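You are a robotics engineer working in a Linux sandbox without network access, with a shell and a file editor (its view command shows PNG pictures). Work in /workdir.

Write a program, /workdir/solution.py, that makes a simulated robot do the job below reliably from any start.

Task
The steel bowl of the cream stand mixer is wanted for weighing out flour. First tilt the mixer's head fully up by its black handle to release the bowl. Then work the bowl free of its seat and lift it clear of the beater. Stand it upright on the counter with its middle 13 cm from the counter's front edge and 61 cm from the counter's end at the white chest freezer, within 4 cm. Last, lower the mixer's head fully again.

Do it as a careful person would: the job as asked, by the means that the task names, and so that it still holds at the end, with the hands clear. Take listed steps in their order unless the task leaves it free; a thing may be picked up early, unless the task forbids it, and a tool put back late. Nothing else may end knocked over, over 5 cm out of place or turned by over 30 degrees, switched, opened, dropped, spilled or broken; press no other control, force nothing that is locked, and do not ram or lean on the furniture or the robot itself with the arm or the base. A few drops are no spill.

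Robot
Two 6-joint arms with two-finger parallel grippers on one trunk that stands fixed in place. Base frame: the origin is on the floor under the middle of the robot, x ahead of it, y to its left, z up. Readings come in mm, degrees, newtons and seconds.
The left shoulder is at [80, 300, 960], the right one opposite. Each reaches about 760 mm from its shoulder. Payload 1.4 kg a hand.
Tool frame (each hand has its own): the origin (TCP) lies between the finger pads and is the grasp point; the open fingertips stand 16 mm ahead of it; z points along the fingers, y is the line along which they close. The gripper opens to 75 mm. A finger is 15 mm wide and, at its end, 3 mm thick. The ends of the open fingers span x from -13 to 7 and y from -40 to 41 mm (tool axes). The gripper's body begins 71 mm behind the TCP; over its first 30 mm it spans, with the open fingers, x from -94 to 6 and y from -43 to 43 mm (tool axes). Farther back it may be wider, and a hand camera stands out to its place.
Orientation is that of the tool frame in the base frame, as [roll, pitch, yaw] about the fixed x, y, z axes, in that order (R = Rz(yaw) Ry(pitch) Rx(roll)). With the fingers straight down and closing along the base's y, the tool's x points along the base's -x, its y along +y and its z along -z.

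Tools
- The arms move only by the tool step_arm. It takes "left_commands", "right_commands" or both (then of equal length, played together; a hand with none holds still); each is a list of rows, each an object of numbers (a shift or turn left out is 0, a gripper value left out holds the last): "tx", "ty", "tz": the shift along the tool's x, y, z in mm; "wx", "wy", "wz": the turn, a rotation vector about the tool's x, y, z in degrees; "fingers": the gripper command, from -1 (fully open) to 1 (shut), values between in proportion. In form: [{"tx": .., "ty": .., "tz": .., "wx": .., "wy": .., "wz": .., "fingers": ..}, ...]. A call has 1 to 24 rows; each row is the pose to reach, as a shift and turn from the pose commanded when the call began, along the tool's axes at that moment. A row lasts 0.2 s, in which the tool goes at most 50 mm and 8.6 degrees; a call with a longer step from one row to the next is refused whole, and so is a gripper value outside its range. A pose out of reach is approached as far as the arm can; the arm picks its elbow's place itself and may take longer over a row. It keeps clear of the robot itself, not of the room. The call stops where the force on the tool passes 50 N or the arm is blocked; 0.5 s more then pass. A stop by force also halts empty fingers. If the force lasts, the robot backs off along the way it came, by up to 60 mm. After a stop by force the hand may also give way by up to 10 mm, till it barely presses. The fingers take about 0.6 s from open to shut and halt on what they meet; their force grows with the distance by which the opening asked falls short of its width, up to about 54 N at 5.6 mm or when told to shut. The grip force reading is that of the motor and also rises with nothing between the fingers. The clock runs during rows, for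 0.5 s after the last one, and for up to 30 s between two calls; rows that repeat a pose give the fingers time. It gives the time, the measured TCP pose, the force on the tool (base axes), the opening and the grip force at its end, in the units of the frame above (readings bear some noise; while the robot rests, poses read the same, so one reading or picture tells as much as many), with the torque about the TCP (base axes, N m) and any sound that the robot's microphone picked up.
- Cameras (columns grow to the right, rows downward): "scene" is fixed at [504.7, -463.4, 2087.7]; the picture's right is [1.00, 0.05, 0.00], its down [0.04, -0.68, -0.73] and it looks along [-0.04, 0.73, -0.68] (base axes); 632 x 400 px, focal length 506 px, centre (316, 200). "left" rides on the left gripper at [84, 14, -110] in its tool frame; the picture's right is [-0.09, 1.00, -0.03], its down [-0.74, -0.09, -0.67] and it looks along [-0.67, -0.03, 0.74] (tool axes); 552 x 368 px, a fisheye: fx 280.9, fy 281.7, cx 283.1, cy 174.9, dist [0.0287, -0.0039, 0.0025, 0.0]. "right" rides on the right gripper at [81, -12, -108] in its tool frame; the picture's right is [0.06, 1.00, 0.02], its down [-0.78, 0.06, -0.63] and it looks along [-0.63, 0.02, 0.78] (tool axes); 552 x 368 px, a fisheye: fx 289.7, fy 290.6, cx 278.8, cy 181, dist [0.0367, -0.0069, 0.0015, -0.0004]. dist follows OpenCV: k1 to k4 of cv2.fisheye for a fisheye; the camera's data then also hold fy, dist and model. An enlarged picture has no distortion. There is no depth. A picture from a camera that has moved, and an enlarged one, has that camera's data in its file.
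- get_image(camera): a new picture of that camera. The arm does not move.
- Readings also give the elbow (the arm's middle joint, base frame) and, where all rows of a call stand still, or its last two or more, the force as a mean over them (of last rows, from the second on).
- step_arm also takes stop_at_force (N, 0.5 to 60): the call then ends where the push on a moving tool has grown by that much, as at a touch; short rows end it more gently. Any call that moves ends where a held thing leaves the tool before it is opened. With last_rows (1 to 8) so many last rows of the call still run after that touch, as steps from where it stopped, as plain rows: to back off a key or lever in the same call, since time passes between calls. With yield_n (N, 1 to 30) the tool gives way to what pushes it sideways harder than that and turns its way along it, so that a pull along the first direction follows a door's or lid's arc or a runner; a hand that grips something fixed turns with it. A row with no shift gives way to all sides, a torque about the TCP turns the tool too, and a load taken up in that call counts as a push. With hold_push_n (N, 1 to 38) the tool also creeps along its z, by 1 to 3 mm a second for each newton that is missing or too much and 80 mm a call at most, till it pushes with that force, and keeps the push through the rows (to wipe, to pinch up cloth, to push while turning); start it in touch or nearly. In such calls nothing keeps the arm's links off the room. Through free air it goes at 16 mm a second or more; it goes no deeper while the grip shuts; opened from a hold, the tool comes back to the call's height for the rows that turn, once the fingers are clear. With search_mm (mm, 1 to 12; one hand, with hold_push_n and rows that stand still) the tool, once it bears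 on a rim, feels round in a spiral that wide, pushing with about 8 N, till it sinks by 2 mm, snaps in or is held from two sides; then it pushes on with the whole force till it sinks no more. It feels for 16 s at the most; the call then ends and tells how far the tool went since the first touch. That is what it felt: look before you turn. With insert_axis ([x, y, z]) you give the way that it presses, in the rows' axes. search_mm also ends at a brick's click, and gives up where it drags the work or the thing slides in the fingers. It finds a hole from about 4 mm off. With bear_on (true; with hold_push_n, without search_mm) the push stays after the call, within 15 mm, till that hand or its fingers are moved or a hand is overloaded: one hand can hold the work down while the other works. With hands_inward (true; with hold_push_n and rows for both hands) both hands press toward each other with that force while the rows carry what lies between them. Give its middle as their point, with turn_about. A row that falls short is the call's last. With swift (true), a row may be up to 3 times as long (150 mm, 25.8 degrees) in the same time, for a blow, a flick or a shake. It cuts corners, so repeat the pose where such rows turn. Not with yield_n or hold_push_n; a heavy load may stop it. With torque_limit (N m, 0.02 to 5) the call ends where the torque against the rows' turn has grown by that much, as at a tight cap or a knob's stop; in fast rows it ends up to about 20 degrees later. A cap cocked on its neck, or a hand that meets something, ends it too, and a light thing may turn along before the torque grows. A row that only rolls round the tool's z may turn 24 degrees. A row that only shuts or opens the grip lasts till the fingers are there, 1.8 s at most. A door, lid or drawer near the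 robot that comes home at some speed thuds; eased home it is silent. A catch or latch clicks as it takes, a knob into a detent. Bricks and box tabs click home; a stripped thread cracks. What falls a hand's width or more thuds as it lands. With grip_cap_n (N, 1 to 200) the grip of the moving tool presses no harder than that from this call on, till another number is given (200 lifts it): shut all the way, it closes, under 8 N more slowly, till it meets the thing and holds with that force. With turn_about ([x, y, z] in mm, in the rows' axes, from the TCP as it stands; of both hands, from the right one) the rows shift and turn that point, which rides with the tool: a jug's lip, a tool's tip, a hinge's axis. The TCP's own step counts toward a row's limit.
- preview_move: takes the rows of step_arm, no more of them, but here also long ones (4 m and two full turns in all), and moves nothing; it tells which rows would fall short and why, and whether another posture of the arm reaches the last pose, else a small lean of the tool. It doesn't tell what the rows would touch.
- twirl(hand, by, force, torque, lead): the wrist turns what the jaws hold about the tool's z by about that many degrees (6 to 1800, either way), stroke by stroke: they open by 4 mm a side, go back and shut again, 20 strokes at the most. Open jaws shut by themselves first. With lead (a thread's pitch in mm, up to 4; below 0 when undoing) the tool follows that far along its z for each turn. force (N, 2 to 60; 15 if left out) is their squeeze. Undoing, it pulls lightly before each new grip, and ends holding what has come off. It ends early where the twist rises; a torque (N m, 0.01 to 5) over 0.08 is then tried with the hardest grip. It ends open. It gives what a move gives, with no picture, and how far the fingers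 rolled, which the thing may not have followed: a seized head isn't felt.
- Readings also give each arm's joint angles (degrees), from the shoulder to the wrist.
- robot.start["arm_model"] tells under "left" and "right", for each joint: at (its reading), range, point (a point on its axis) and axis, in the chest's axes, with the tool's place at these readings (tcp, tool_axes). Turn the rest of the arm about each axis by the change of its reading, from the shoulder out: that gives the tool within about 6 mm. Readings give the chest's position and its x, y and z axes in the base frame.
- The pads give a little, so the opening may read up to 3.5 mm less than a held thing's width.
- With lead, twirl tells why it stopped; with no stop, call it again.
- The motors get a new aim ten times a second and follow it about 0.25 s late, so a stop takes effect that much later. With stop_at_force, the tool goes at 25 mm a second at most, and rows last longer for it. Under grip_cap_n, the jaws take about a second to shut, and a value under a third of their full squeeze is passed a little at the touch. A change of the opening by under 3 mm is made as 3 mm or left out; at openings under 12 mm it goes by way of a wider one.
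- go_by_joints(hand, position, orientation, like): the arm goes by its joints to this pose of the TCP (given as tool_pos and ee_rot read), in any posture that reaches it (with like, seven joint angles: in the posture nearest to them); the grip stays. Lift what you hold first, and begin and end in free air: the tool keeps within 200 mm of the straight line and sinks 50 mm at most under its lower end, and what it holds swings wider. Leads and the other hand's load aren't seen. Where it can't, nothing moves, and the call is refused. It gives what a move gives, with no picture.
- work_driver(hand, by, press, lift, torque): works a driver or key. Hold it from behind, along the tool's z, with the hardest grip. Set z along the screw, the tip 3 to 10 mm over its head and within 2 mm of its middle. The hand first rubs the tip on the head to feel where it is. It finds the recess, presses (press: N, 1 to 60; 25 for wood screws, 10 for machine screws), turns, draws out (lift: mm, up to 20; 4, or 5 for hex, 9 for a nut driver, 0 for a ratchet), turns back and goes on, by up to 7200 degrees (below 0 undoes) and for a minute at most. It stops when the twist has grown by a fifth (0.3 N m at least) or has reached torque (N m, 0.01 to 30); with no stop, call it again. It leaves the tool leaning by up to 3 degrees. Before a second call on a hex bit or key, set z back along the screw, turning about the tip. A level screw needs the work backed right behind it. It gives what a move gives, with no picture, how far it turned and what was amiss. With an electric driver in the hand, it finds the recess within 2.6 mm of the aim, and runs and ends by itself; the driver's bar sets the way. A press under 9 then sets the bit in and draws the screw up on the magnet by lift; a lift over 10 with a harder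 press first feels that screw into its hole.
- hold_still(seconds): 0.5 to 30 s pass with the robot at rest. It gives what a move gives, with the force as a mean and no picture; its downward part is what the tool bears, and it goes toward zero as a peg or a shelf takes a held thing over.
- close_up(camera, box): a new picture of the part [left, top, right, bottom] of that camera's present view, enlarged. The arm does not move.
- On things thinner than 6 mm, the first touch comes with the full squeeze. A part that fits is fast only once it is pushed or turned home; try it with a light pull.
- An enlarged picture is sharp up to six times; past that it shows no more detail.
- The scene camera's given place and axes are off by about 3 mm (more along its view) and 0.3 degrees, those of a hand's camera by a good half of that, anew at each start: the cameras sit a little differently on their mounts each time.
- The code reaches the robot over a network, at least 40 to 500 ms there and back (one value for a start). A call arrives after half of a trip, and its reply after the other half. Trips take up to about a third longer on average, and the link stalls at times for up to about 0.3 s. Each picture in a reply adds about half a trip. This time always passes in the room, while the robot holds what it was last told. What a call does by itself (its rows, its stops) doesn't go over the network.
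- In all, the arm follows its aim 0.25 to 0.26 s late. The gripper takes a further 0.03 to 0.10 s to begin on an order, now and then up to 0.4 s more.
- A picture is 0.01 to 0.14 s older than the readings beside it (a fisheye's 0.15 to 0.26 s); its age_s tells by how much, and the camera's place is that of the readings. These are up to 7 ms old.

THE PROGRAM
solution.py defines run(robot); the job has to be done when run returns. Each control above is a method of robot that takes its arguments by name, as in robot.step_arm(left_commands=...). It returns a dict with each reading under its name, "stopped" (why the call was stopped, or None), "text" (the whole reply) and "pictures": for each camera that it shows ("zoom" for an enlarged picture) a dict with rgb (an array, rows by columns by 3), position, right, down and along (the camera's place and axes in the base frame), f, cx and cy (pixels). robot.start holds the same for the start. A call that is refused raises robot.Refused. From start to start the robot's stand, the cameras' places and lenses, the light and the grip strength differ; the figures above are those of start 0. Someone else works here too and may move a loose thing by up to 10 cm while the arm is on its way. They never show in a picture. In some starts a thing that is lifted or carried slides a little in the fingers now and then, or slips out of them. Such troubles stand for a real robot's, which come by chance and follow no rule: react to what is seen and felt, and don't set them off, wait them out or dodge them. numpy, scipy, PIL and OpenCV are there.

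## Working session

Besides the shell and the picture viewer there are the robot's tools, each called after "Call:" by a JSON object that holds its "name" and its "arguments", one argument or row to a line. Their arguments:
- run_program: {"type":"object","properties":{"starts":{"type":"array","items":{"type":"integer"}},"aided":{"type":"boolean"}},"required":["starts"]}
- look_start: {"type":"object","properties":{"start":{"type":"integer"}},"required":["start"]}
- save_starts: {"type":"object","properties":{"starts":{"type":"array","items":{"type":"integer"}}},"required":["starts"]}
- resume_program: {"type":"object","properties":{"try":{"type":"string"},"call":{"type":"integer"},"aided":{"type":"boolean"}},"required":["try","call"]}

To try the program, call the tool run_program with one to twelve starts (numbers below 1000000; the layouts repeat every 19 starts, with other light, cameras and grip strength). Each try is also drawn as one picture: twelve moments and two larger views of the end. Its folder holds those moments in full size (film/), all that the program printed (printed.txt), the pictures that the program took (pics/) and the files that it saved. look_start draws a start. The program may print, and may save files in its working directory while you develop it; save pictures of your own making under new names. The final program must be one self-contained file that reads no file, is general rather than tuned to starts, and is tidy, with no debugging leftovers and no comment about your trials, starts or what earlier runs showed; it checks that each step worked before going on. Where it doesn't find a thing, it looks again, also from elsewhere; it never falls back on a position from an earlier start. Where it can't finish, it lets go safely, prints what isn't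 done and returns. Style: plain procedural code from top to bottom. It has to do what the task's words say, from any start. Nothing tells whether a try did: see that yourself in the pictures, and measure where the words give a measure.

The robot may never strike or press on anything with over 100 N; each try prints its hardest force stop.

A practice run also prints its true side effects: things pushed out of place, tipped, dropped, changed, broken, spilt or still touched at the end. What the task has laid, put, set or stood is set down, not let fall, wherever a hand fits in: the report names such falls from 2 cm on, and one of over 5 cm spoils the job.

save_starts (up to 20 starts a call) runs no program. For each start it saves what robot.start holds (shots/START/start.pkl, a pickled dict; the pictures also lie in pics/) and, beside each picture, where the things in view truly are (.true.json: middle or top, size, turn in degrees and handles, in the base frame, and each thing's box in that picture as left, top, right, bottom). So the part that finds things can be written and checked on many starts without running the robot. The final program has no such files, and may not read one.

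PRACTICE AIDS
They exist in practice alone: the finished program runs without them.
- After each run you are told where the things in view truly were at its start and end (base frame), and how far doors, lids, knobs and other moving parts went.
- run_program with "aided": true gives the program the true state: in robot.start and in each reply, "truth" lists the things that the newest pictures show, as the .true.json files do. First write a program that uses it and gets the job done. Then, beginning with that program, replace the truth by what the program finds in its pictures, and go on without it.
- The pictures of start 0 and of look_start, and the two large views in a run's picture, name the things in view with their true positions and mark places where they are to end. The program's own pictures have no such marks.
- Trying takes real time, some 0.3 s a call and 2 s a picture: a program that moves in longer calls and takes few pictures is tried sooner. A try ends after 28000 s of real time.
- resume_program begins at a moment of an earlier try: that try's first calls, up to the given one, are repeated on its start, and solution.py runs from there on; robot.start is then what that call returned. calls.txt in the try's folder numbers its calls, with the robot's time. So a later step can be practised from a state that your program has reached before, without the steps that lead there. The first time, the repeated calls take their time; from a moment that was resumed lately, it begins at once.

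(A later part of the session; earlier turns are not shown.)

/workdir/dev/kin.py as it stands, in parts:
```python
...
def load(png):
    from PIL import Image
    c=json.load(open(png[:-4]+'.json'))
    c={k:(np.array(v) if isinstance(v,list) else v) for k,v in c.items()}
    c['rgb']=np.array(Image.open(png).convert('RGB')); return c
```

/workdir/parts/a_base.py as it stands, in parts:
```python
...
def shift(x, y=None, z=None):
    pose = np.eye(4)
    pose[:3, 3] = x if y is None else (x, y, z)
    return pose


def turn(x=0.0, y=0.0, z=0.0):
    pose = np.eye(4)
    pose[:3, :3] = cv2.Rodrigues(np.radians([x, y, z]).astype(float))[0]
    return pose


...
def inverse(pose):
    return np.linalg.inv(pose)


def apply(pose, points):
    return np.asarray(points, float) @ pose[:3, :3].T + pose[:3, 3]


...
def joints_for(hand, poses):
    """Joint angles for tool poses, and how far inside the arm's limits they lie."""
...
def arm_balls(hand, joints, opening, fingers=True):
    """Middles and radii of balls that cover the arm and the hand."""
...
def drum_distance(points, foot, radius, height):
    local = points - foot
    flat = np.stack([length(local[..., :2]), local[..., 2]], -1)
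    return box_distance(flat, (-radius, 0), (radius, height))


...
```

Call:
{"name": "run_program", "arguments": {
  "starts": [21,9,26,35,59,38,41,43,44,46],
  "aided": true
}}

```text
start 21: the program ran to its end; ended at 204 s after 106 calls; force stops 0; side effects: none; picture: runs/022_start21/film.png
truly, at the start (base frame, mm): stand mixer head middle [669.0, 386.0, 1161.0], turned to -0.0 degrees (shut 0.0, open 50.0); mixer bowl middle [603.0, 296.0, 991.0], turned -53.0 degrees; pantry counter top [781.0, -125.0, 875.0], turned -52.0 degrees; flour drawer middle [568.0, 347.0, 739.0], slid to 0.0 (shut 0.0, open 407.0); stand mixer beater middle [606.0, 336.0, 1007.0], turned to 0.0 degrees (shut 0.0, open 180.0); stand mixer middle [661.0, 380.0, 987.0], turned -52.0 degrees
truly, at the end (base frame, mm): stand mixer head middle [669.0, 386.0, 1161.0], turned to -0.0 degrees (shut 0.0, open 50.0); mixer bowl middle [709.0, 29.0, 950.0], turned -60.0 degrees; pantry counter top [781.0, -125.0, 875.0], turned -52.0 degrees; stand mixer beater middle [606.0, 336.0, 1007.0], turned to 0.0 degrees (shut 0.0, open 180.0)
truly, parts that move: stand mixer head turns from 0 (shut) to 50 (open) degrees: -0 at the start, -0 to 50 on the way, -0 at the end; flour drawer slides from 0 (shut) to 407 (open) mm: 0 at the start, 0 to 0 on the way, 0 at the end; stand mixer beater turns from 0 (shut) to 180 (open) degrees: 0 at the start, 0 to 0 on the way, 0 at the end; blender speed dial turns from 0 (shut) to 120 (open) degrees: 0 at the start, 0 to 0 on the way, 0 at the end; stand mixer speed dial turns from 0 (shut) to 120 (open) degrees: 0 at the start, 0 to 0 on the way, 0 at the end; first twine drawer slides from 0 (shut) to 407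 (open) mm: 0 at the start, 0 to 0 on the way, 0 at the end
Done: the head is down and the bowl stands 6 mm from its measured place.

start 9: the program ran to its end; ended at 275 s after 132 calls; force stops 0; side effects: none; picture: runs/022_start9/film.png
truly, at the start (base frame, mm): stand mixer head middle [637.0, 102.0, 1156.0], turned to -0.0 degrees (shut 0.0, open 50.0); mixer bowl middle [534.0, 72.0, 986.0], turned -85.0 degrees; flour drawer middle [532.0, 129.0, 734.0], slid to 0.0 (shut 0.0, open 407.0); stand mixer beater middle [557.0, 98.0, 1001.0], turned to 0.0 degrees (shut 0.0, open 180.0); first twine drawer middle [548.0, -388.0, 710.0], slid to 0.0 (shut 0.0, open 407.0); sponge middle [644.0, -339.0, 886.0]; stand mixer middle [626.0, 101.0, 982.0], turned -88.0 degrees; blender speed dial middle [603.0, -120.0, 955.0], turned to 0.0 degrees (shut 0.0, open 120.0); blender middle [695.0, -116.0, 945.0], turned -88.0 degrees; second twine drawer middle [548.0, -388.0, 528.0], slid to 0.0 (shut 0.0, open 407.0)
truly, at the end (base frame, mm): stand mixer head middle [637.0, 102.0, 1156.0], turned to -0.0 degrees (shut 0.0, open 50.0); mixer bowl middle [461.0, -212.0, 945.0], turned -83.0 degrees; pantry counter top [426.0, -377.0, 870.0], turned -88.0 degrees
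truly, parts that move: stand mixer head turns from 0 (shut) to 50 (open) degrees: -0 at the start, -0 to 50 on the way, -0 at the end; flour drawer slides from 0 (shut) to 407 (open) mm: 0 at the start, 0 to 0 on the way, 0 at the end; stand mixer beater turns from 0 (shut) to 180 (open) degrees: 0 at the start, 0 to 0 on the way, 0 at the end; first twine drawer slides from 0 (shut) to 407 (open) mm: 0 at the start, 0 to 0 on the way, 0 at the end; blender speed dial turns from 0 (shut) to 120 (open) degrees: 0 at the start, 0 to 0 on the way, 0 at the end; second twine drawer slides from 0 (shut) to 407 (open) mm: 0 at the start, 0 to 0 on the way, 0 at the end; stand mixer speed dial turns from 0 (shut) to 120 (open) degrees: 0 at the start, 0 to 0 on the way, 0 at the end; blender drive turns from 0 (shut) to 180 (open) degrees: -0 at the start, -0 to -0 on the way, -0 at the end
Done: the head is down and the bowl stands 2 mm from its measured place.

start 26: the program ran to its end; ended at 224 s after 124 calls; force stops 0; side effects: none; picture: runs/022_start26/film.png
truly, at the start (base frame, mm): stand mixer head middle [659.0, 439.0, 1175.0], turned to -0.0 degrees (shut 0.0, open 50.0); mixer bowl middle [535.0, 425.0, 1005.0], turned -95.0 degrees; pantry counter top [419.0, -26.0, 889.0], turned -91.0 degrees; stand mixer beater middle [578.0, 441.0, 1020.0], turned to 0.0 degrees (shut 0.0, open 180.0); floor cloth middle [499.0, -529.0, 890.0], its own corners [[347.0, -367.0, 890.0], [339.0, -669.0, 890.0], [642.0, -684.0, 890.0], [651.0, -382.0, 892.0]], 100% lying open; blender speed dial middle [611.0, 220.0, 974.0], turned to 0.0 degrees (shut 0.0, open 120.0); sponge middle [599.0, 44.0, 905.0]; blender middle [704.0, 218.0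, 964.0], turned -91.0 degrees; flour drawer middle [556.0, 473.0, 753.0], slid to 0.0 (shut 0.0, open 407.0); blender jug middle [703.0, 193.0, 1142.0], turned -91.0 degrees; stand mixer middle [648.0, 439.0, 1001.0], turned -91.0 degrees; grocery drawer middle [535.0, -560.0, 753.0], slid to 0.0 (shut 0.0, open 407.0)
truly, at the end (base frame, mm): stand mixer head middle [659.0, 439.0, 1175.0], turned to -0.0 degrees (shut 0.0, open 50.0); mixer bowl middle [449.0, 135.0, 964.0], turned -102.0 degrees; pantry counter top [419.0, -26.0, 889.0], turned -91.0 degrees; floor cloth middle [499.0, -529.0, 890.0], its own corners [[347.0, -367.0, 890.0], [339.0, -669.0, 890.0], [642.0, -684.0, 890.0], [651.0, -382.0, 892.0]], 100% lying open; stand mixer beater middle [578.0, 441.0, 1020.0], turned to 0.0 degrees (shut 0.0, open 180.0); grocery drawer middle [535.0, -560.0, 753.0], slid to 0.0 (shut 0.0, open 407.0); flour drawer middle [556.0, 473.0, 753.0], slid to 0.0 (shut 0.0, open 407.0)
truly, parts that move: stand mixer head turns from 0 (shut) to 50 (open) degrees: -0 at the start, -0 to 50 on the way, -0 at the end; stand mixer beater turns from 0 (shut) to 180 (open) degrees: 0 at the start, 0 to 0 on the way, 0 at the end; blender speed dial turns from 0 (shut) to 120 (open) degrees: 0 at the start, 0 to 0 on the way, 0 at the end; flour drawer slides from 0 (shut) to 407 (open) mm: 0 at the start, 0 to 0 on the way, 0 at the end; grocery drawer slides from 0 (shut) to 407 (open) mm: 0 at the start, 0 to 0 on the way, 0 at the end; blender drive turns from 0 (shut) to 180 (open) degrees: -0 at the start, -0 to -0 on the way, -0 at the end; stand mixer speed dial turns from 0 (shut) to 120 (open) degrees: 0 at the start, 0 to 0 on the way, 0 at the end; first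 twine drawer slides from 0 (shut) to 407 (open) mm: 0 at the start, 0 to 0 on the way, 0 at the end
Done: the head is down and the bowl stands 3 mm from its measured place.

start 35: the program ran to its end; ended at 265 s after 118 calls; force stops 0; side effects: none; picture: runs/022_start35/film.png
truly, at the start (base frame, mm): stand mixer head middle [606.0, -544.0, 1175.0], turned to -0.0 degrees (shut 0.0, open 50.0); mixer bowl middle [508.0, -492.0, 1005.0], turned -131.0 degrees; flour drawer middle [550.0, -451.0, 753.0], slid to 0.0 (shut 0.0, open 407.0); stand mixer beater middle [546.0, -490.0, 1020.0], turned to 0.0 degrees (shut 0.0, open 180.0); blender speed dial middle [426.0, -677.0, 974.0], turned to 0.0 degrees (shut 0.0, open 120.0); stand mixer middle [598.0, -537.0, 1001.0], turned -132.0 degrees
truly, at the end (base frame, mm): stand mixer head middle [606.0, -544.0, 1175.0], turned to -0.0 degrees (shut 0.0, open 50.0); mixer bowl middle [250.0, -641.0, 964.0], turned -153.0 degrees; stand mixer beater middle [546.0, -490.0, 1020.0], turned to 0.0 degrees (shut 0.0, open 180.0); blender speed dial middle [426.0, -677.0, 974.0], turned to 0.0 degrees (shut 0.0, open 120.0); flour drawer middle [550.0, -451.0, 753.0], slid to 0.0 (shut 0.0, open 407.0)
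truly, parts that move: stand mixer head turns from 0 (shut) to 50 (open) degrees: -0 at the start, -0 to 50 on the way, -0 at the end; flour drawer slides from 0 (shut) to 407 (open) mm: 0 at the start, 0 to 0 on the way, 0 at the end; stand mixer beater turns from 0 (shut) to 180 (open) degrees: 0 at the start, 0 to 0 on the way, 0 at the end; blender speed dial turns from 0 (shut) to 120 (open) degrees: 0 at the start, 0 to 0 on the way, 0 at the end; stand mixer speed dial turns from 0 (shut) to 120 (open) degrees: 0 at the start, 0 to 0 on the way, 0 at the end; blender drive turns from 0 (shut) to 180 (open) degrees: -0 at the start, -0 to -0 on the way, -0 at the end; tomato seed drawer slides from 0 (shut) to 139 (open) mm: 0 at the start, 0 to 0 on the way, 0 at the end
Done: the head is down and the bowl stands 1 mm from its measured place.

start 59: the program ran to its end; ended at 198 s after 105 calls; force stops 0; side effects: none; picture: runs/022_start59/film.png
truly, at the start (base frame, mm): stand mixer head middle [669.0, 386.0, 1161.0], turned to -0.0 degrees (shut 0.0, open 50.0); mixer bowl middle [603.0, 296.0, 991.0], turned -53.0 degrees; pantry counter top [781.0, -125.0, 875.0], turned -52.0 degrees; flour drawer middle [568.0, 347.0, 739.0], slid to 0.0 (shut 0.0, open 407.0); stand mixer beater middle [606.0, 336.0, 1007.0], turned to 0.0 degrees (shut 0.0, open 180.0); stand mixer middle [661.0, 380.0, 987.0], turned -52.0 degrees
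truly, at the end (base frame, mm): stand mixer head middle [669.0, 386.0, 1161.0], turned to -0.0 degrees (shut 0.0, open 50.0); mixer bowl middle [699.0, 19.0, 950.0], turned -91.0 degrees; pantry counter top [781.0, -125.0, 875.0], turned -52.0 degrees; stand mixer beater middle [606.0, 336.0, 1007.0], turned to 0.0 degrees (shut 0.0, open 180.0)
truly, parts that move: stand mixer head turns from 0 (shut) to 50 (open) degrees: -0 at the start, -0 to 50 on the way, -0 at the end; flour drawer slides from 0 (shut) to 407 (open) mm: 0 at the start, 0 to 0 on the way, 0 at the end; stand mixer beater turns from 0 (shut) to 180 (open) degrees: 0 at the start, 0 to 0 on the way, 0 at the end; blender speed dial turns from 0 (shut) to 120 (open) degrees: 0 at the start, 0 to 0 on the way, 0 at the end; stand mixer speed dial turns from 0 (shut) to 120 (open) degrees: 0 at the start, 0 to 0 on the way, 0 at the end; blender drive turns from 0 (shut) to 180 (open) degrees: -0 at the start, -0 to -0 on the way, -0 at the end; first twine drawer slides from 0 (shut) to 407 (open) mm: 0 at the start, 0 to 0 on the way, 0 at the end
Done: the head is down and the bowl stands 4 mm from its measured place.

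start 38: the program ran to its end; ended at 211 s after 112 calls; force stops 0; side effects: none; picture: runs/022_start38/film.png
truly, at the start (base frame, mm): stand mixer head middle [607.0, 562.0, 1168.0], turned to -0.0 degrees (shut 0.0, open 50.0); mixer bowl middle [538.0, 478.0, 998.0], turned -50.0 degrees; pantry counter top [751.0, 58.0, 882.0], turned -48.0 degrees; flour drawer middle [509.0, 515.0, 746.0], slid to 0.0 (shut 0.0, open 407.0); stand mixer beater middle [547.0, 507.0, 1014.0], turned to 0.0 degrees (shut 0.0, open 180.0); blender speed dial middle [722.0, 369.0, 967.0], turned to 0.0 degrees (shut 0.0, open 120.0); stand mixer middle [599.0, 554.0, 994.0], turned -48.0 degrees
truly, at the end (base frame, mm): stand mixer head middle [607.0, 562.0, 1168.0], turned to -0.0 degrees (shut 0.0, open 50.0); mixer bowl middle [671.0, 205.0, 957.0], turned -50.0 degrees; stand mixer beater middle [547.0, 507.0, 1014.0], turned to 0.0 degrees (shut 0.0, open 180.0); flour drawer middle [509.0, 515.0, 746.0], slid to 0.0 (shut 0.0, open 407.0)
truly, parts that move: stand mixer head turns from 0 (shut) to 50 (open) degrees: -0 at the start, -0 to 50 on the way, -0 at the end; flour drawer slides from 0 (shut) to 407 (open) mm: 0 at the start, 0 to 0 on the way, 0 at the end; stand mixer beater turns from 0 (shut) to 180 (open) degrees: 0 at the start, 0 to 0 on the way, 0 at the end; blender speed dial turns from 0 (shut) to 120 (open) degrees: 0 at the start, 0 to 0 on the way, 0 at the end; blender drive turns from 0 (shut) to 180 (open) degrees: -0 at the start, -0 to -0 on the way, -0 at the end; stand mixer speed dial turns from 0 (shut) to 120 (open) degrees: 0 at the start, 0 to 0 on the way, 0 at the end; first twine drawer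 slides from 0 (shut) to 407 (open) mm: 0 at the start, 0 to 0 on the way, 0 at the end; dill seed drawer slides from 0 (shut) to 139 (open) mm: 0 at the start, 0 to 0 on the way, 0 at the end
Done: the head is down and the bowl stands 4 mm from its measured place.

start 41: the program ran to its end; ended at 298 s after 142 calls; force stops 0; side effects: none; picture: runs/022_start41/film.png
truly, at the start (base frame, mm): stand mixer head middle [683.0, -241.0, 1169.0], turned to -0.0 degrees (shut 0.0, open 50.0); mixer bowl middle [560.0, -259.0, 999.0], turned -97.0 degrees; flour drawer middle [581.0, -203.0, 747.0], slid to 0.0 (shut 0.0, open 407.0); stand mixer beater middle [602.0, -236.0, 1015.0], turned to 0.0 degrees (shut 0.0, open 180.0); blender speed dial middle [624.0, -458.0, 968.0], turned to 0.0 degrees (shut 0.0, open 120.0); chest freezer lid middle [692.0, 560.0, 825.0], turned to -0.0 degrees (shut 0.0, open 80.0); stand mixer middle [672.0, -241.0, 995.0], turned -94.0 degrees; blender middle [717.0, -464.0, 958.0], turned -94.0 degrees
truly, at the end (base frame, mm): stand mixer head middle [683.0, -241.0, 1169.0], turned to -0.0 degrees (shut 0.0, open 50.0); mixer bowl middle [457.0, -534.0, 959.0], turned -104.0 degrees; pantry counter top [421.0, -695.0, 884.0], turned -94.0 degrees; blender speed dial middle [624.0, -458.0, 968.0], turned to 0.0 degrees (shut 0.0, open 120.0); stand mixer beater middle [602.0, -236.0, 1015.0], turned to 0.1 degrees (shut 0.0, open 180.0)
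truly, parts that move: stand mixer head turns from 0 (shut) to 50 (open) degrees: -0 at the start, -0 to 50 on the way, -0 at the end; flour drawer slides from 0 (shut) to 407 (open) mm: 0 at the start, 0 to 0 on the way, 0 at the end; stand mixer beater turns from 0 (shut) to 180 (open) degrees: 0 at the start, 0 to 0.1 on the way, 0.1 at the end; blender speed dial turns from 0 (shut) to 120 (open) degrees: 0 at the start, 0 to 0 on the way, 0 at the end; chest freezer lid turns from 0 (shut) to 80 (open) degrees: -0 at the start, -0 to -0 on the way, -0 at the end; blender drive turns from 0 (shut) to 180 (open) degrees: -0 at the start, -0 to -0 on the way, -0 at the end; stand mixer speed dial turns from 0 (shut) to 120 (open) degrees: 0 at the start, 0 to 0 on the way, 0 at the end; carrot seed drawer slides from 0 (shut) to 139 (open) mm: 0 at the start, 0 to 0 on the way, 0 at the end
Done: the head is down and the bowl stands 7 mm from its measured place.

start 43: the program ran to its end; ended at 257 s after 126 calls; force stops 0; side effects: none; picture: runs/022_start43/film.png
truly, at the start (base frame, mm): stand mixer head middle [653.0, 156.0, 1163.0], turned to -0.0 degrees (shut 0.0, open 50.0); mixer bowl middle [544.0, 143.0, 993.0], turned -94.0 degrees; flour drawer middle [507.0, 189.0, 742.0], slid to 42.7 (shut 0.0, open 407.0); first twine drawer middle [540.0, -328.0, 717.0], slid to 0.0 (shut 0.0, open 407.0); stand mixer beater middle [573.0, 157.0, 1009.0], turned to 0.0 degrees (shut 0.0, open 180.0); blender speed dial middle [608.0, -64.0, 962.0], turned to 0.0 degrees (shut 0.0, open 120.0); beeswax candle middle [380.0, -275.0, 522.0], turned -91.0 degrees; beeswax candle middle [380.0, -175.0, 522.0], turned -91.0 degrees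; beeswax candle middle [376.0, -377.0, 522.0], turned -91.0 degrees; sponge middle [677.0, -339.0, 894.0]; second twine drawer middle [480.0, -327.0, 535.0], slid to 59.7 (shut 0.0, open 407.0); stand mixer middle [643.0, 156.0, 990.0], turned -91.0 degrees; beeswax candle middle [375.0, -477.0, 522.0], turned -91.0 degrees; blender middle [700.0, -64.0, 953.0], turned -91.0 degrees
truly, at the end (base frame, mm): stand mixer head middle [653.0, 156.0, 1163.0], turned to -0.0 degrees (shut 0.0, open 50.0); mixer bowl middle [451.0, -148.0, 953.0], turned -101.0 degrees; pantry counter top [418.0, -312.0, 878.0], turned -91.0 degrees
truly, parts that move: stand mixer head turns from 0 (shut) to 50 (open) degrees: -0 at the start, -0 to 50 on the way, -0 at the end; flour drawer slides from 0 (shut) to 407 (open) mm: 42.7 at the start, 42.7 to 42.7 on the way, 42.7 at the end; first twine drawer slides from 0 (shut) to 407 (open) mm: 0 at the start, 0 to 0 on the way, 0 at the end; stand mixer beater turns from 0 (shut) to 180 (open) degrees: 0 at the start, 0 to 0 on the way, 0 at the end; blender speed dial turns from 0 (shut) to 120 (open) degrees: 0 at the start, 0 to 0 on the way, 0 at the end; second twine drawer slides from 0 (shut) to 407 (open) mm: 59.7 at the start, 59.7 to 59.7 on the way, 59.7 at the end; blender drive turns from 0 (shut) to 180 (open) degrees: -0 at the start, -0 to -0 on the way, -0 at the end; stand mixer speed dial turns from 0 (shut) to 120 (open) degrees: 0 at the start, 0 to 0 on the way, 0 at the end
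Done: the head is down and the bowl stands 4 mm from its measured place.

start 44: the program ran to its end; ended at 195 s after 102 calls; force stops 0; side effects: none; picture: runs/022_start44/film.png
truly, at the start (base frame, mm): stand mixer head middle [654.0, 121.0, 1164.0], turned to -0.0 degrees (shut 0.0, open 50.0); mixer bowl middle [546.0, 96.0, 994.0], turned -95.0 degrees; pantry counter top [398.0, -336.0, 879.0], turned -93.0 degrees; stand mixer beater middle [573.0, 125.0, 1010.0], turned to 0.0 degrees (shut 0.0, open 180.0); flour drawer middle [472.0, 162.0, 743.0], slid to 80.6 (shut 0.0, open 407.0); stand mixer middle [643.0, 121.0, 991.0], turned -93.0 degrees; sponge middle [586.0, -267.0, 895.0]; first twine drawer middle [519.0, -358.0, 718.0], slid to 0.0 (shut 0.0, open 407.0)
truly, at the end (base frame, mm): stand mixer head middle [654.0, 121.0, 1164.0], turned to -0.0 degrees (shut 0.0, open 50.0); mixer bowl middle [438.0, -168.0, 954.0], turned -112.0 degrees; pantry counter top [398.0, -336.0, 879.0], turned -93.0 degrees; sponge middle [586.0, -267.0, 895.0]; first twine drawer middle [519.0, -358.0, 718.0], slid to 0.0 (shut 0.0, open 407.0)
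truly, parts that move: stand mixer head turns from 0 (shut) to 50 (open) degrees: -0 at the start, -0 to 50 on the way, -0 at the end; stand mixer beater turns from 0 (shut) to 180 (open) degrees: 0 at the start, 0 to 0 on the way, 0 at the end; flour drawer slides from 0 (shut) to 407 (open) mm: 80.6 at the start, 80.6 to 80.6 on the way, 80.6 at the end; first twine drawer slides from 0 (shut) to 407 (open) mm: 0 at the start, 0 to 0 on the way, 0 at the end; blender speed dial turns from 0 (shut) to 120 (open) degrees: 0 at the start, 0 to 0 on the way, 0 at the end; stand mixer speed dial turns from 0 (shut) to 120 (open) degrees: 0 at the start, 0 to 0 on the way, 0 at the end; blender drive turns from 0 (shut) to 180 (open) degrees: -0 at the start, -0 to -0 on the way, -0 at the end; tomato seed drawer slides from 0 (shut) to 139 (open) mm: 0 at the start, 0 to 0 on the way, 0 at the end
Done: the head is down and the bowl stands 5 mm from its measured place.

start 46: the program ran to its end; ended at 217 s after 119 calls; force stops 0; side effects: none; picture: runs/022_start46/film.png
truly, at the start (base frame, mm): stand mixer head middle [662.0, 137.0, 1163.0], turned to -0.0 degrees (shut 0.0, open 50.0); mixer bowl middle [559.0, 102.0, 993.0], turned -88.0 degrees; pantry counter top [489.0, -357.0, 877.0], turned -83.0 degrees; flour drawer middle [555.0, 156.0, 741.0], slid to 0.0 (shut 0.0, open 407.0); stand mixer beater middle [582.0, 127.0, 1009.0], turned to 0.0 degrees (shut 0.0, open 180.0); first twine drawer middle [612.0, -358.0, 717.0], slid to 0.0 (shut 0.0, open 407.0); sponge middle [670.0, -274.0, 894.0]; blender speed dial middle [645.0, -87.0, 962.0], turned to 0.0 degrees (shut 0.0, open 120.0); stand mixer middle [651.0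, 136.0, 989.0], turned -83.0 degrees; lid middle [488.0, 61.0, 522.0], turned -71.0 degrees
truly, at the end (base frame, mm): stand mixer head middle [662.0, 137.0, 1163.0], turned to -0.0 degrees (shut 0.0, open 50.0); mixer bowl middle [503.0, -202.0, 952.0], turned -123.0 degrees; pantry counter top [489.0, -357.0, 877.0], turned -83.0 degrees
truly, parts that move: stand mixer head turns from 0 (shut) to 50 (open) degrees: -0 at the start, -0 to 50 on the way, -0 at the end; flour drawer slides from 0 (shut) to 407 (open) mm: 0 at the start, 0 to 0 on the way, 0 at the end; stand mixer beater turns from 0 (shut) to 180 (open) degrees: 0 at the start, 0 to 0 on the way, 0 at the end; first twine drawer slides from 0 (shut) to 407 (open) mm: 0 at the start, 0 to 0 on the way, 0 at the end; blender speed dial turns from 0 (shut) to 120 (open) degrees: 0 at the start, 0 to 0 on the way, 0 at the end; stand mixer speed dial turns from 0 (shut) to 120 (open) degrees: 0 at the start, 0 to 0 on the way, 0 at the end; blender drive turns from 0 (shut) to 180 (open) degrees: -0 at the start, -0 to -0 on the way, -0 at the end; tomato seed drawer slides from 0 (shut) to 139 (open) mm: 0 at the start, 0 to 0 on the way, 0 at the end
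Done: the head is down and the bowl stands 3 mm from its measured place.
```

```bash
cd /workdir && python dev/rs.py 022
```

```text
9 true miss 8/12 mixmove 0 btilt 5 goal [[296.0, -183.0]] q 2.36 finds 1 plans 2/2 shut 10.8 5.7 5.7 10.8 push 14.5 bq 1.09 miss inf inf 1.69 2.46 ['stopped in row 9 (left hand): the held thing left the tool; the comman']
21 true miss 6/13 mixmove 2 btilt 2 goal [[294.0, -188.0]] q 2.07 finds 1 plans 2/1 shut 10.1 6.2 10.5 push 18.3 bq 1.31 miss inf 6.0 6.4 []
26 true miss 16/15 mixmove 0 btilt 1 goal [[297.0, -191.0]] q 2.49 finds 1 plans 2/1 shut 10.8 4.8 10.8 push 16.2 bq 1.12 miss inf 0.50 2.64 []
35 true miss 14/8 mixmove 0 btilt 4 goal [[303.0, -186.0]] q 1.75 finds 1 plans 2/1 shut 10.7 4.6 10.9 push 16.9 bq 1.26 miss inf 0.06 0.58 []
38 true miss 8/11 mixmove 0 btilt 2 goal [[300.0, -180.0]] q 1.84 finds 1 plans 2/1 shut 10.7 7.2 10.7 push 16.9 bq 1.12 miss inf 3.9 4.1 []
41 true miss 16/15 mixmove 0 btilt 2 goal [[300.0, -187.0]] q 2.28 finds 1 plans 2/2 shut 10.6 4.2 11.0 3.4 push 23.7 bq 1.07 miss inf 3.7 70.3 6.9 []
43 true miss 10/11 mixmove 0 btilt 2 goal [[300.0, -186.0]] q 1.82 finds 1 plans 2/1 shut 10.9 6.3 10.8 push 18.0 bq 1.18 miss inf 3.2 3.9 []
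44 true miss 10/19 mixmove 0 btilt 2 goal [[296.0, -184.0]] q 2.59 finds 1 plans 2/1 shut 10.8 5.4 10.9 push 18.9 bq 1.24 miss inf 4.8 5.0 []
46 true miss 19/5 mixmove 3 btilt 3 goal [[308.0, -182.0]] q 2.03 finds 1 plans 2/1 shut 10.8 6.2 10.8 push 16.1 bq 1.19 miss inf 2.48 2.87 []
59 true miss 15/7 mixmove 2 btilt 1 goal [[293.0, -193.0]] q 2.17 finds 1 plans 2/1 shut 10.8 7.8 10.9 push 18.7 bq 1.27 miss inf 4.2 3.9 []
```

```bash
cd /workdir && grep -v swing runs/022_start9/notes.txt | cut -c1-230 | sed -n 10,40p; echo; grep -v swing runs/022_start41/notes.txt | cut -c1-200 | sed -n 22,60p
```

```text
38 above 2.56 4.8 49.7 || head 50.0 bowl [534, 72, 986] 0
39 bowl 1.35 [-0.24 -0.48 0.57 0.19 -0.20] || head 50.0 bowl [534, 72, 986] 0
39 miss inf || head 50.0 bowl [534, 72, 986] 0
40 ear 0.00 || head 50.0 bowl [534, 72, 986] 0
40 carry left [40.0 -36.5 1.00 -30.0 10.5] || head 50.0 bowl [534, 72, 986] 0
44 hand [6.2 7.9 -6.1 -1.94 5.3 1.40 0.05 1.30 1.37 -0.55] [0.92 0.32 0.04 0.34 0.00 0.88 0.00 0.00] || head 50.0 bowl [534, 72, 986] 0
50 shut 5.7 || head 50.0 bowl [533, 68, 986] 0
51 bear [3.8 -2.49 0.63 -0.33 -0.86 -0.54] [0.08 0.37 0.84 -0.99 0.05 0.12] 5.7 None || head 50.0 bowl [535, 66, 986] 1
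53 bear [-1.67 -1.07 0.97 -0.12 0.24 -0.00] [0.25 0.47 -0.37 -0.63 0.36 0.27] 5.7 None || head 50.0 bowl [529, 66, 1000] 1
55 hold 1.22 [-3.3 -6.0 -1.12 0.75 0.81] 0.28 [2.84 3.1 2.50] || head 50.0 bowl [529, 66, 1000] 1
55 held 1.22 [527 58.3 995] || head 50.0 bowl [529, 66, 1000] 1
56 !! stopped in row 9 (left hand): the held thing left the tool; the commanded pose is now the measured one [] || head 50.0 bowl [493, 20, 982] 5
56 bear [66.2 50.4 41.9 -4.4 -7.0 7.0] [0.25 0.47 -0.37 -0.63 0.36 0.27] 0.00 stopped in row 9 (left hand): the held thing left the tool; the commanded pose is now the measured one || head 50.0 bowl [493, 20, 982] 5
61 sought 0.87 [53.2 -136 38.4] 3.3 || head 50.0 bowl [493, 20, 982] 5
62 bowl 1.23 [0.04 -0.91 -0.53 0.32 -0.62] || head 50.0 bowl [493, 20, 982] 5
62 miss inf || head 50.0 bowl [493, 20, 982] 5
63 ear -3.0 || head 50.0 bowl [493, 20, 982] 5
63 carry right [50.0 -132 -1.00 0.00 16.0] || head 50.0 bowl [493, 20, 982] 5
66 hand [-1.47 7.7 12.1 3.4 -1.67 1.98 0.06 0.42 3.5 0.87] [0.65 0.40 0.24 0.50 0.00 1.00 0.88 0.00] || head 50.0 bowl [493, 20, 982] 5
73 shut 5.7 || head 50.0 bowl [500, 23, 983] 5
74 bear [5.5 3.9 1.05 0.23 -0.57 -0.36] [-0.34 0.67 -0.56 -0.30 0.07 -0.01] 5.7 None || head 50.0 bowl [503, 27, 983] 5
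76 bear [0.05 0.46 1.42 -0.01 0.03 0.13] [-0.14 0.97 -0.49 -0.01 0.80 -0.22] 5.7 None || head 50.0 bowl [497, 23, 1002] 2
78 hold 1.13 [2.19 -0.39 2.48 -0.17 -1.90] 0.40 [-0.22 0.26 3.6] || head 50.0 bowl [497, 23, 1002] 2
78 held 1.13 [494 17.0 1000] || head 50.0 bowl [497, 23, 1002] 2
80 bear [-0.52 -0.80 -0.29 -0.07 -0.05 0.03] [-0.65 -0.85 1.17 -0.98 -0.05 -0.10] 5.5 None || head 50.0 bowl [441, -86, 991] 3
82 hold 1.09 [-5.4 0.16 -4.9 3.8 0.28] 0.94 [5.9 -2.48 1.74] || head 50.0 bowl [441, -86, 991] 3
82 held 1.13 [434 -90.2 991] || head 50.0 bowl [441, -86, 991] 3
83 bear [1.10 0.77 -0.23 0.56 -0.27 -0.02] [-0.65 -0.85 1.17 -0.98 -0.05 -0.10] 5.5 None || head 50.0 bowl [459, -212, 954] 2
85 hold 1.15 [-2.92 -1.84 -3.6 1.21 -1.06] 0.59 [7.0 -3.0 3.9] || head 50.0 bowl [459, -212, 954] 2
85 held 1.15 [452 -218 951] || head 50.0 bowl [459, -212, 954] 2
86 bear [-5.5 -0.74 1.69 0.78 0.18 -0.17] [-0.65 -0.85 1.17 -0.98 -0.05 -0.10] 5.5 None || head 50.0 bowl [455, -215, 949] 0

61 hold 1.39 [-3.2 -3.8 3.3 0.94 -0.07] 0.23 [1.37 -2.12 2.12] || head 50.0 bowl [465, -391, 1013] 1
61 held 1.39 [466 -394 1019] || head 50.0 bowl [465, -391, 1013] 1
63 bear [-0.47 -0.09 -0.22 -0.18 -0.04 0.09] [-0.13 0.45 -0.44 -0.06 0.10 0.03] 4.2 None || head 50.0 bowl [464, -532, 968] 2
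65 hold 1.45 [-0.99 1.32 0.64 1.43 0.48] 0.15 [3.3 -4.5 0.04] || head 50.0 bowl [464, -532, 968] 2
65 held 1.45 [464 -536 976] || head 50.0 bowl [464, -532, 968] 2
66 bear [0.64 1.30 2.27 0.48 -0.03 0.03] [-0.13 0.45 -0.44 -0.06 0.10 0.03] 4.2 None || head 50.0 bowl [467, -536, 959] 1
67 bear [-1.94 1.94 -3.5 0.55 0.65 -0.47] [0.33 0.83 0.09 -0.12 0.49 0.45] 4.2 None || head 50.0 bowl [467, -536, 959] 0
70 bowl 1.42 [3.7 1.48 -1.53 -0.13 0.05] || head 50.0 bowl [467, -536, 959] 0
70 miss 3.7 || head 50.0 bowl [467, -536, 959] 0
70 plan right 180 -10.0 [0.00 -18.0] || head 50.0 bowl [467, -536, 959] 0
74 above 2.45 1.50 49.6 || head 50.0 bowl [476, -605, 959] 0
75 hand [-2.96 0.24 6.4 2.02 -1.44 0.89 0.07 1.35 0.05 0.06] [0.33 0.80 0.00 0.16 0.97 0.47 0.00 0.00] || head 50.0 bowl [476, -605, 959] 0
78 hand [-4.3 -1.60 5.1 1.69 -1.92 1.26 -0.07 1.34 0.03 0.02] [0.08 0.96 0.00 0.00 0.98 0.48 0.04 0.00] || head 50.0 bowl [476, -605, 959] 0
80 shut 11.0 || head 50.0 bowl [476, -605, 959] 0
108 above 2.57 0.75 0.03 || head -0.0 bowl [476, -605, 959] 0
112 bowl 1.42 [9.9 -69.2 -1.63 -0.16 0.11] || head -0.0 bowl [476, -605, 959] 0
113 sought 0.87 [359 -169 -3.3] 0.86 || head -0.0 bowl [476, -605, 959] 0
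114 bowl 1.37 [0.44 0.09 -0.70 0.30 -0.58] || head -0.0 bowl [476, -605, 959] 0
114 miss 70.3 || head -0.0 bowl [476, -605, 959] 0
115 ear -6.0 || head -0.0 bowl [476, -605, 959] 0
115 carry right [50.0 -57.6 1.00 -10.0 16.0] || head -0.0 bowl [476, -605, 959] 0
118 hand [-1.02 -2.75 5.5 -0.74 -2.42 -0.41 0.00 -0.19 -0.71 0.35] [0.00 0.00 0.00 0.00 0.00 0.97 0.72 0.00] || head -0.0 bowl [476, -605, 959] 0
124 shut 3.4 || head -0.0 bowl [476, -603, 959] 1
125 bear [0.86 0.21 -0.43 0.12 -0.29 -0.28] [-0.28 0.38 0.54 -0.52 -0.39 -0.48] 3.4 None || head -0.0 bowl [476, -603, 959] 1
127 bear [0.34 1.38 1.76 0.18 -0.04 0.04] [-0.35 0.73 -1.07 0.66 -0.44 -0.73] 3.4 None || head -0.0 bowl [476, -601, 978] 0
129 hold 1.07 [-1.02 3.1 -0.43 -0.01 -0.15] 0.29 [-2.40 -0.75 4.4] || head -0.0 bowl [476, -601, 978] 0
129 held 1.07 [480 -604 977] || head -0.0 bowl [476, -601, 978] 0
131 bear [0.60 -0.81 -0.15 0.16 0.16 -0.26] [-0.13 -0.26 -0.24 -0.04 0.63 0.14] 3.4 None || head -0.0 bowl [460, -540, 978] 0
133 hold 1.22 [-1.56 -1.25 0.76 -0.61 -0.01] 0.24 [-0.65 -0.20 4.2] || head -0.0 bowl [460, -540, 978] 0
133 held 1.22 [465 -543 976] || head -0.0 bowl [460, -540, 978] 0
134 bear [-2.19 -2.35 1.45 0.01 0.35 -0.54] [-0.13 -0.26 -0.24 -0.04 0.63 0.14] 3.4 None || head -0.0 bowl [459, -539, 968] 1
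135 bear [-10.3 4.9 -11.4 1.04 2.04 0.59] [-0.28 0.38 0.54 -0.52 -0.39 -0.48] 3.4 None || head -0.0 bowl [455, -534, 959] 2
136 bear [-7.3 2.94 -1.40 0.31 0.96 0.61] [-0.28 0.38 0.54 -0.52 -0.39 -0.48] 3.4 None || head -0.0 bowl [457, -535, 959] 1
139 bowl 1.34 [-6.6 3.2 -1.28 -0.42 0.01] || head -0.0 bowl [457, -534, 959] 0
139 miss 6.9 || head -0.0 bowl [457, -534, 959] 0
140 above 2.33 1.48 0.04 || head -0.0 bowl [457, -534, 959] 0
```

```bash
cd /workdir && cat dev/t32.py; sed -n 66,76p runs/022_start41/calls.txt | cut -c1-200; cd dev; python - <<'E'
from vis import *
L=pickle.load(open('/workdir/runs/022_start41/log.pkl','rb'))
for i in range(66,75):
    name,k,r,j=L[i]
    b=[t for t in r.get('truth') or [] if t['name']=='mixer bowl']
    print(i+1,name,[(a,len(v)) for a,v in k.items() if 'commands' in a],[(t['centre'],t['yaw'],t['tilt']) for t in b],r.get('right_tool_pos'),r.get('right_joint angles'),r.get('right_ft_force'),r.get('heard'))
E
```

```text
from vis import *
d=sys.argv[1]
L=pickle.load(open(d+'/log.pkl','rb')); last=None
for i,(n,k,r,j) in enumerate(L):
    T={t['name']:t for t in r.get('truth') or []}
    b=T.get('stand mixer beater',{}).get('now')
    if n=='step_arm' and int(sys.argv[3])>i>int(sys.argv[2]):
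        job=SimpleNamespace(reading=r,**j); h=[a for a in k if 'commands' in a][0].split('_')[0]
        m,rad=arm_balls(h,joints_now(job,h),opening_now(job,h)); dist=room_distance(job,m[0],job.tilt,None)-rad
        P=[job.aim[h]@shift(w['tx'],w['ty'],w['tz'])@turn(w['wx'],w['wy'],w['wz']) for w in k[h+'_commands']]; q,mg=joints_for(h,P); g=clearance(job,h,q,40,job.tilt,None)
        print(i+1,h[0],len(P),b,T.get('stand mixer head',{}).get('centre'),'gap %.0f ball %d'%(dist.min(),dist.argmin()),'q',joints_now(job,h).round(0),'cmd',q[-1].round(0),'way gap %.0f@%d marg %.0f'%(g.min(),g.argmin(),mg.min()))
66 137.1 s step_arm
67 139.3 s step_arm
68 140.9 s step_arm
69 143.7 s step_arm
70 144.2 s close_up
71 150.7 s step_arm
72 156.3 s step_arm
73 161.6 s step_arm
74 162.0 s close_up
75 162.7 s get_image
76 165.4 s step_arm
67 step_arm [('right_commands', 7)] [([467.0, -536.0, 959.0], -103.0, 0)] [435.9, -431.1, 1001.9] [-28.3, 9.4, 0.0, 94.0, 49.3, 57.6, -44.5] [-1.9, 0.7, 0.8] None
68 step_arm [('right_commands', 3)] [([467.0, -536.0, 959.0], -103.0, 0)] [437.2, -429.9, 999.1] [-28.1, 9.9, 0.0, 94.1, 49.2, 57.7, -44.4] [-1.1, -1.5, 1.1] None
69 step_arm [('right_commands', 10)] [([467.0, -536.0, 959.0], -103.0, 0)] [397.5, -450.0, 1077.2] [-34.1, 9.4, 0.0, 75.6, 72.8, 55.9, -50.7] [-1.4, 3.8, -4.8] None
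70 close_up [] [([467.0, -536.0, 959.0], -103.0, 0)] None None None None
71 step_arm [('right_commands', 24)] [([476.0, -605.0, 959.0], -102.0, 0)] [519.3, -459.6, 1125.9] [-18.8, 10.9, 0.0, 75.3, 37.5, 88.7, -9.2] [-1.1, 0.1, -2.2] None
72 step_arm [('right_commands', 24)] [([476.0, -605.0, 959.0], -102.0, 0)] [498.0, -339.8, 1320.3] [-4.9, -9.2, 0.0, 82.9, 16.2, 102.6, 52.0] [-1.0, -0.7, 2.5] None
73 step_arm [('right_commands', 22)] [([476.0, -605.0, 959.0], -102.0, 0)] [584.2, -220.4, 1368.9] [12.4, 8.1, 0.0, 80.4, -18.8, 116.4, 85.9] [-3.0, -1.5, -2.6] None
74 close_up [] [([476.0, -605.0, 959.0], -102.0, 0)] None None None None
75 get_image [] [([476.0, -605.0, 959.0], -102.0, 0)] None None None None
```

```bash
cd /workdir/dev; python - <<'E'
from vis import *
L=pickle.load(open('/workdir/runs/022_start41/log.pkl','rb'))
name,k,r,j=L[70]; job=SimpleNamespace(reading=r,**j); h='right'
P=[job.aim[h]@shift(w['tx'],w['ty'],w['tz'])@turn(w['wx'],w['wy'],w['wz']) for w in k[h+'_commands']]
q,mg=joints_for(h,P)
m,rad=arm_balls(h,q,40)
print('gap to bowl',(drum_distance(apply(inverse(job.bowl),m),(0,0,0),104,150)-rad).min(-1).round(0))
print(np.array(P)[::4,:3,3])
E
ls /workdir/runs/022_start41/film
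```

```text
gap to bowl [29. 29. 29. 30. 30. 30. 31. 32. 33. 34. 36. 38. 40. 43. 45. 48. 51. 54. 54. 53. 53. 53. 57. 61.]
[[ 397.3 -449.8 1077.3]
 [ 418.5 -458.6 1078.2]
 [ 441.1 -465.3 1082.6]
 [ 464.8 -469.6 1090.6]
 [ 488.7 -471.3 1101.9]
 [ 512.2 -470.2 1116.2]]
00_0s.png
01_22s.png
02_39s.png
03_62s.png
04_80s.png
05_101s.png
06_120s.png
07_141s.png
08_171s.png
09_220s.png
10_268s.png
11_298s.png
```

View /workdir/runs/022_start41/film.png

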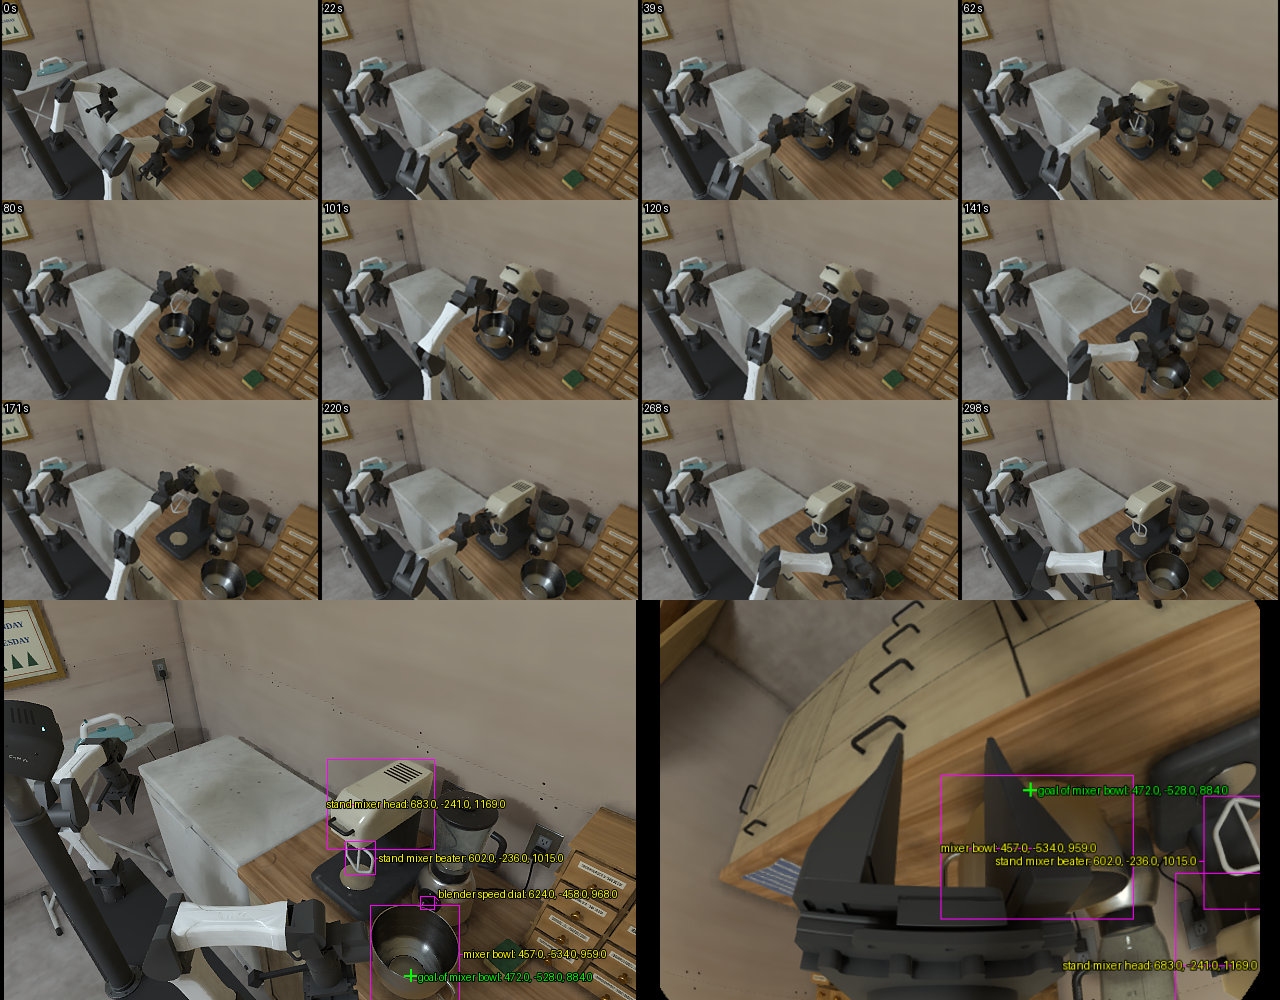

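```bash
cd /workdir/dev; python - <<'E'
from vis import *
L=pickle.load(open('/workdir/runs/022_start41/log.pkl','rb'))
name,k,r,j=L[70]; job=SimpleNamespace(reading=r,**j); h='right'
P=np.array([job.aim[h]@shift(w['tx'],w['ty'],w['tz'])@turn(w['wx'],w['wy'],w['wz']) for w in k[h+'_commands']])
print('bowl axis',job.bowl[:3,3])
print('camera',np.array([apply(p,(84,0,-110)) for p in P[::4]]))
q,mg=joints_for(h,P); m,rad=arm_balls(h,q,40)
moved=shift(9,-69,0)@job.bowl
print('gap to moved bowl',(drum_distance(apply(inverse(moved),m),(0,0,0),104,150)-rad).min(-1).round(0))
print('lowest',(m[:,:-10,2]-rad[:-10]).min(-1).round(0))
print(r['text'][:600])
E
```

```text
bowl axis [ 473.9 -520.5  884.9]
camera [[ 274.7 -506.3 1107.8]
 [ 290.9 -501.3 1110.7]
 [ 308.9 -493.  1112.8]
 [ 328.9 -481.5 1114.2]
 [ 350.9 -467.4 1115.1]
 [ 375.1 -450.9 1115.9]]
gap to moved bowl [44. 41. 38. 36. 35. 35. 35. 36. 37. 39. 42. 44. 47. 50. 53. 56. 60. 63. 67. 71. 75. 78. 85. 92.]
lowest [1064. 1064. 1064. 1064. 1065. 1065. 1066. 1067. 1068. 1069. 1071. 1073. 1075. 1077. 1080. 1083. 1085. 1085. 1085. 1086. 1086. 1086. 1089. 1093.]
clock: 150.7
left_tool_pos: [209.9, 447.8, 1029.9]
left_ee_rot: [179.8, 11.5, -135.2]
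left_ft_force: [1.9, 1.1, 1.4]
left_ft_torque: [-0.04, -0.01, -0.01]
left_grip_width: 39.9
left_finger_force: 0.1
left_joint angles: [-44.5, -13.1, 0.0, 103.8, 77.9, 90.2, 0.3]
left_elbow: [32.0, 272.1, 1217.1]
right_tool_pos: [519.3, -459.6, 1125.9]
right_ee_rot: [-167.8, 55.4, 177.6]
right_ft_force: [-1.1, 0.1, -2.2]
right_ft_torque: [-0.02, -0.02, 0.04]
right_grip_width: 36.1
right_finger_force: 0.1
right_joint angles: [-18.8, 10.9, 0.0, 75.3, 37.5, 88.7, -9.2]
right_elbow: [126.0, -321.9, 1219.0]
right jo
```

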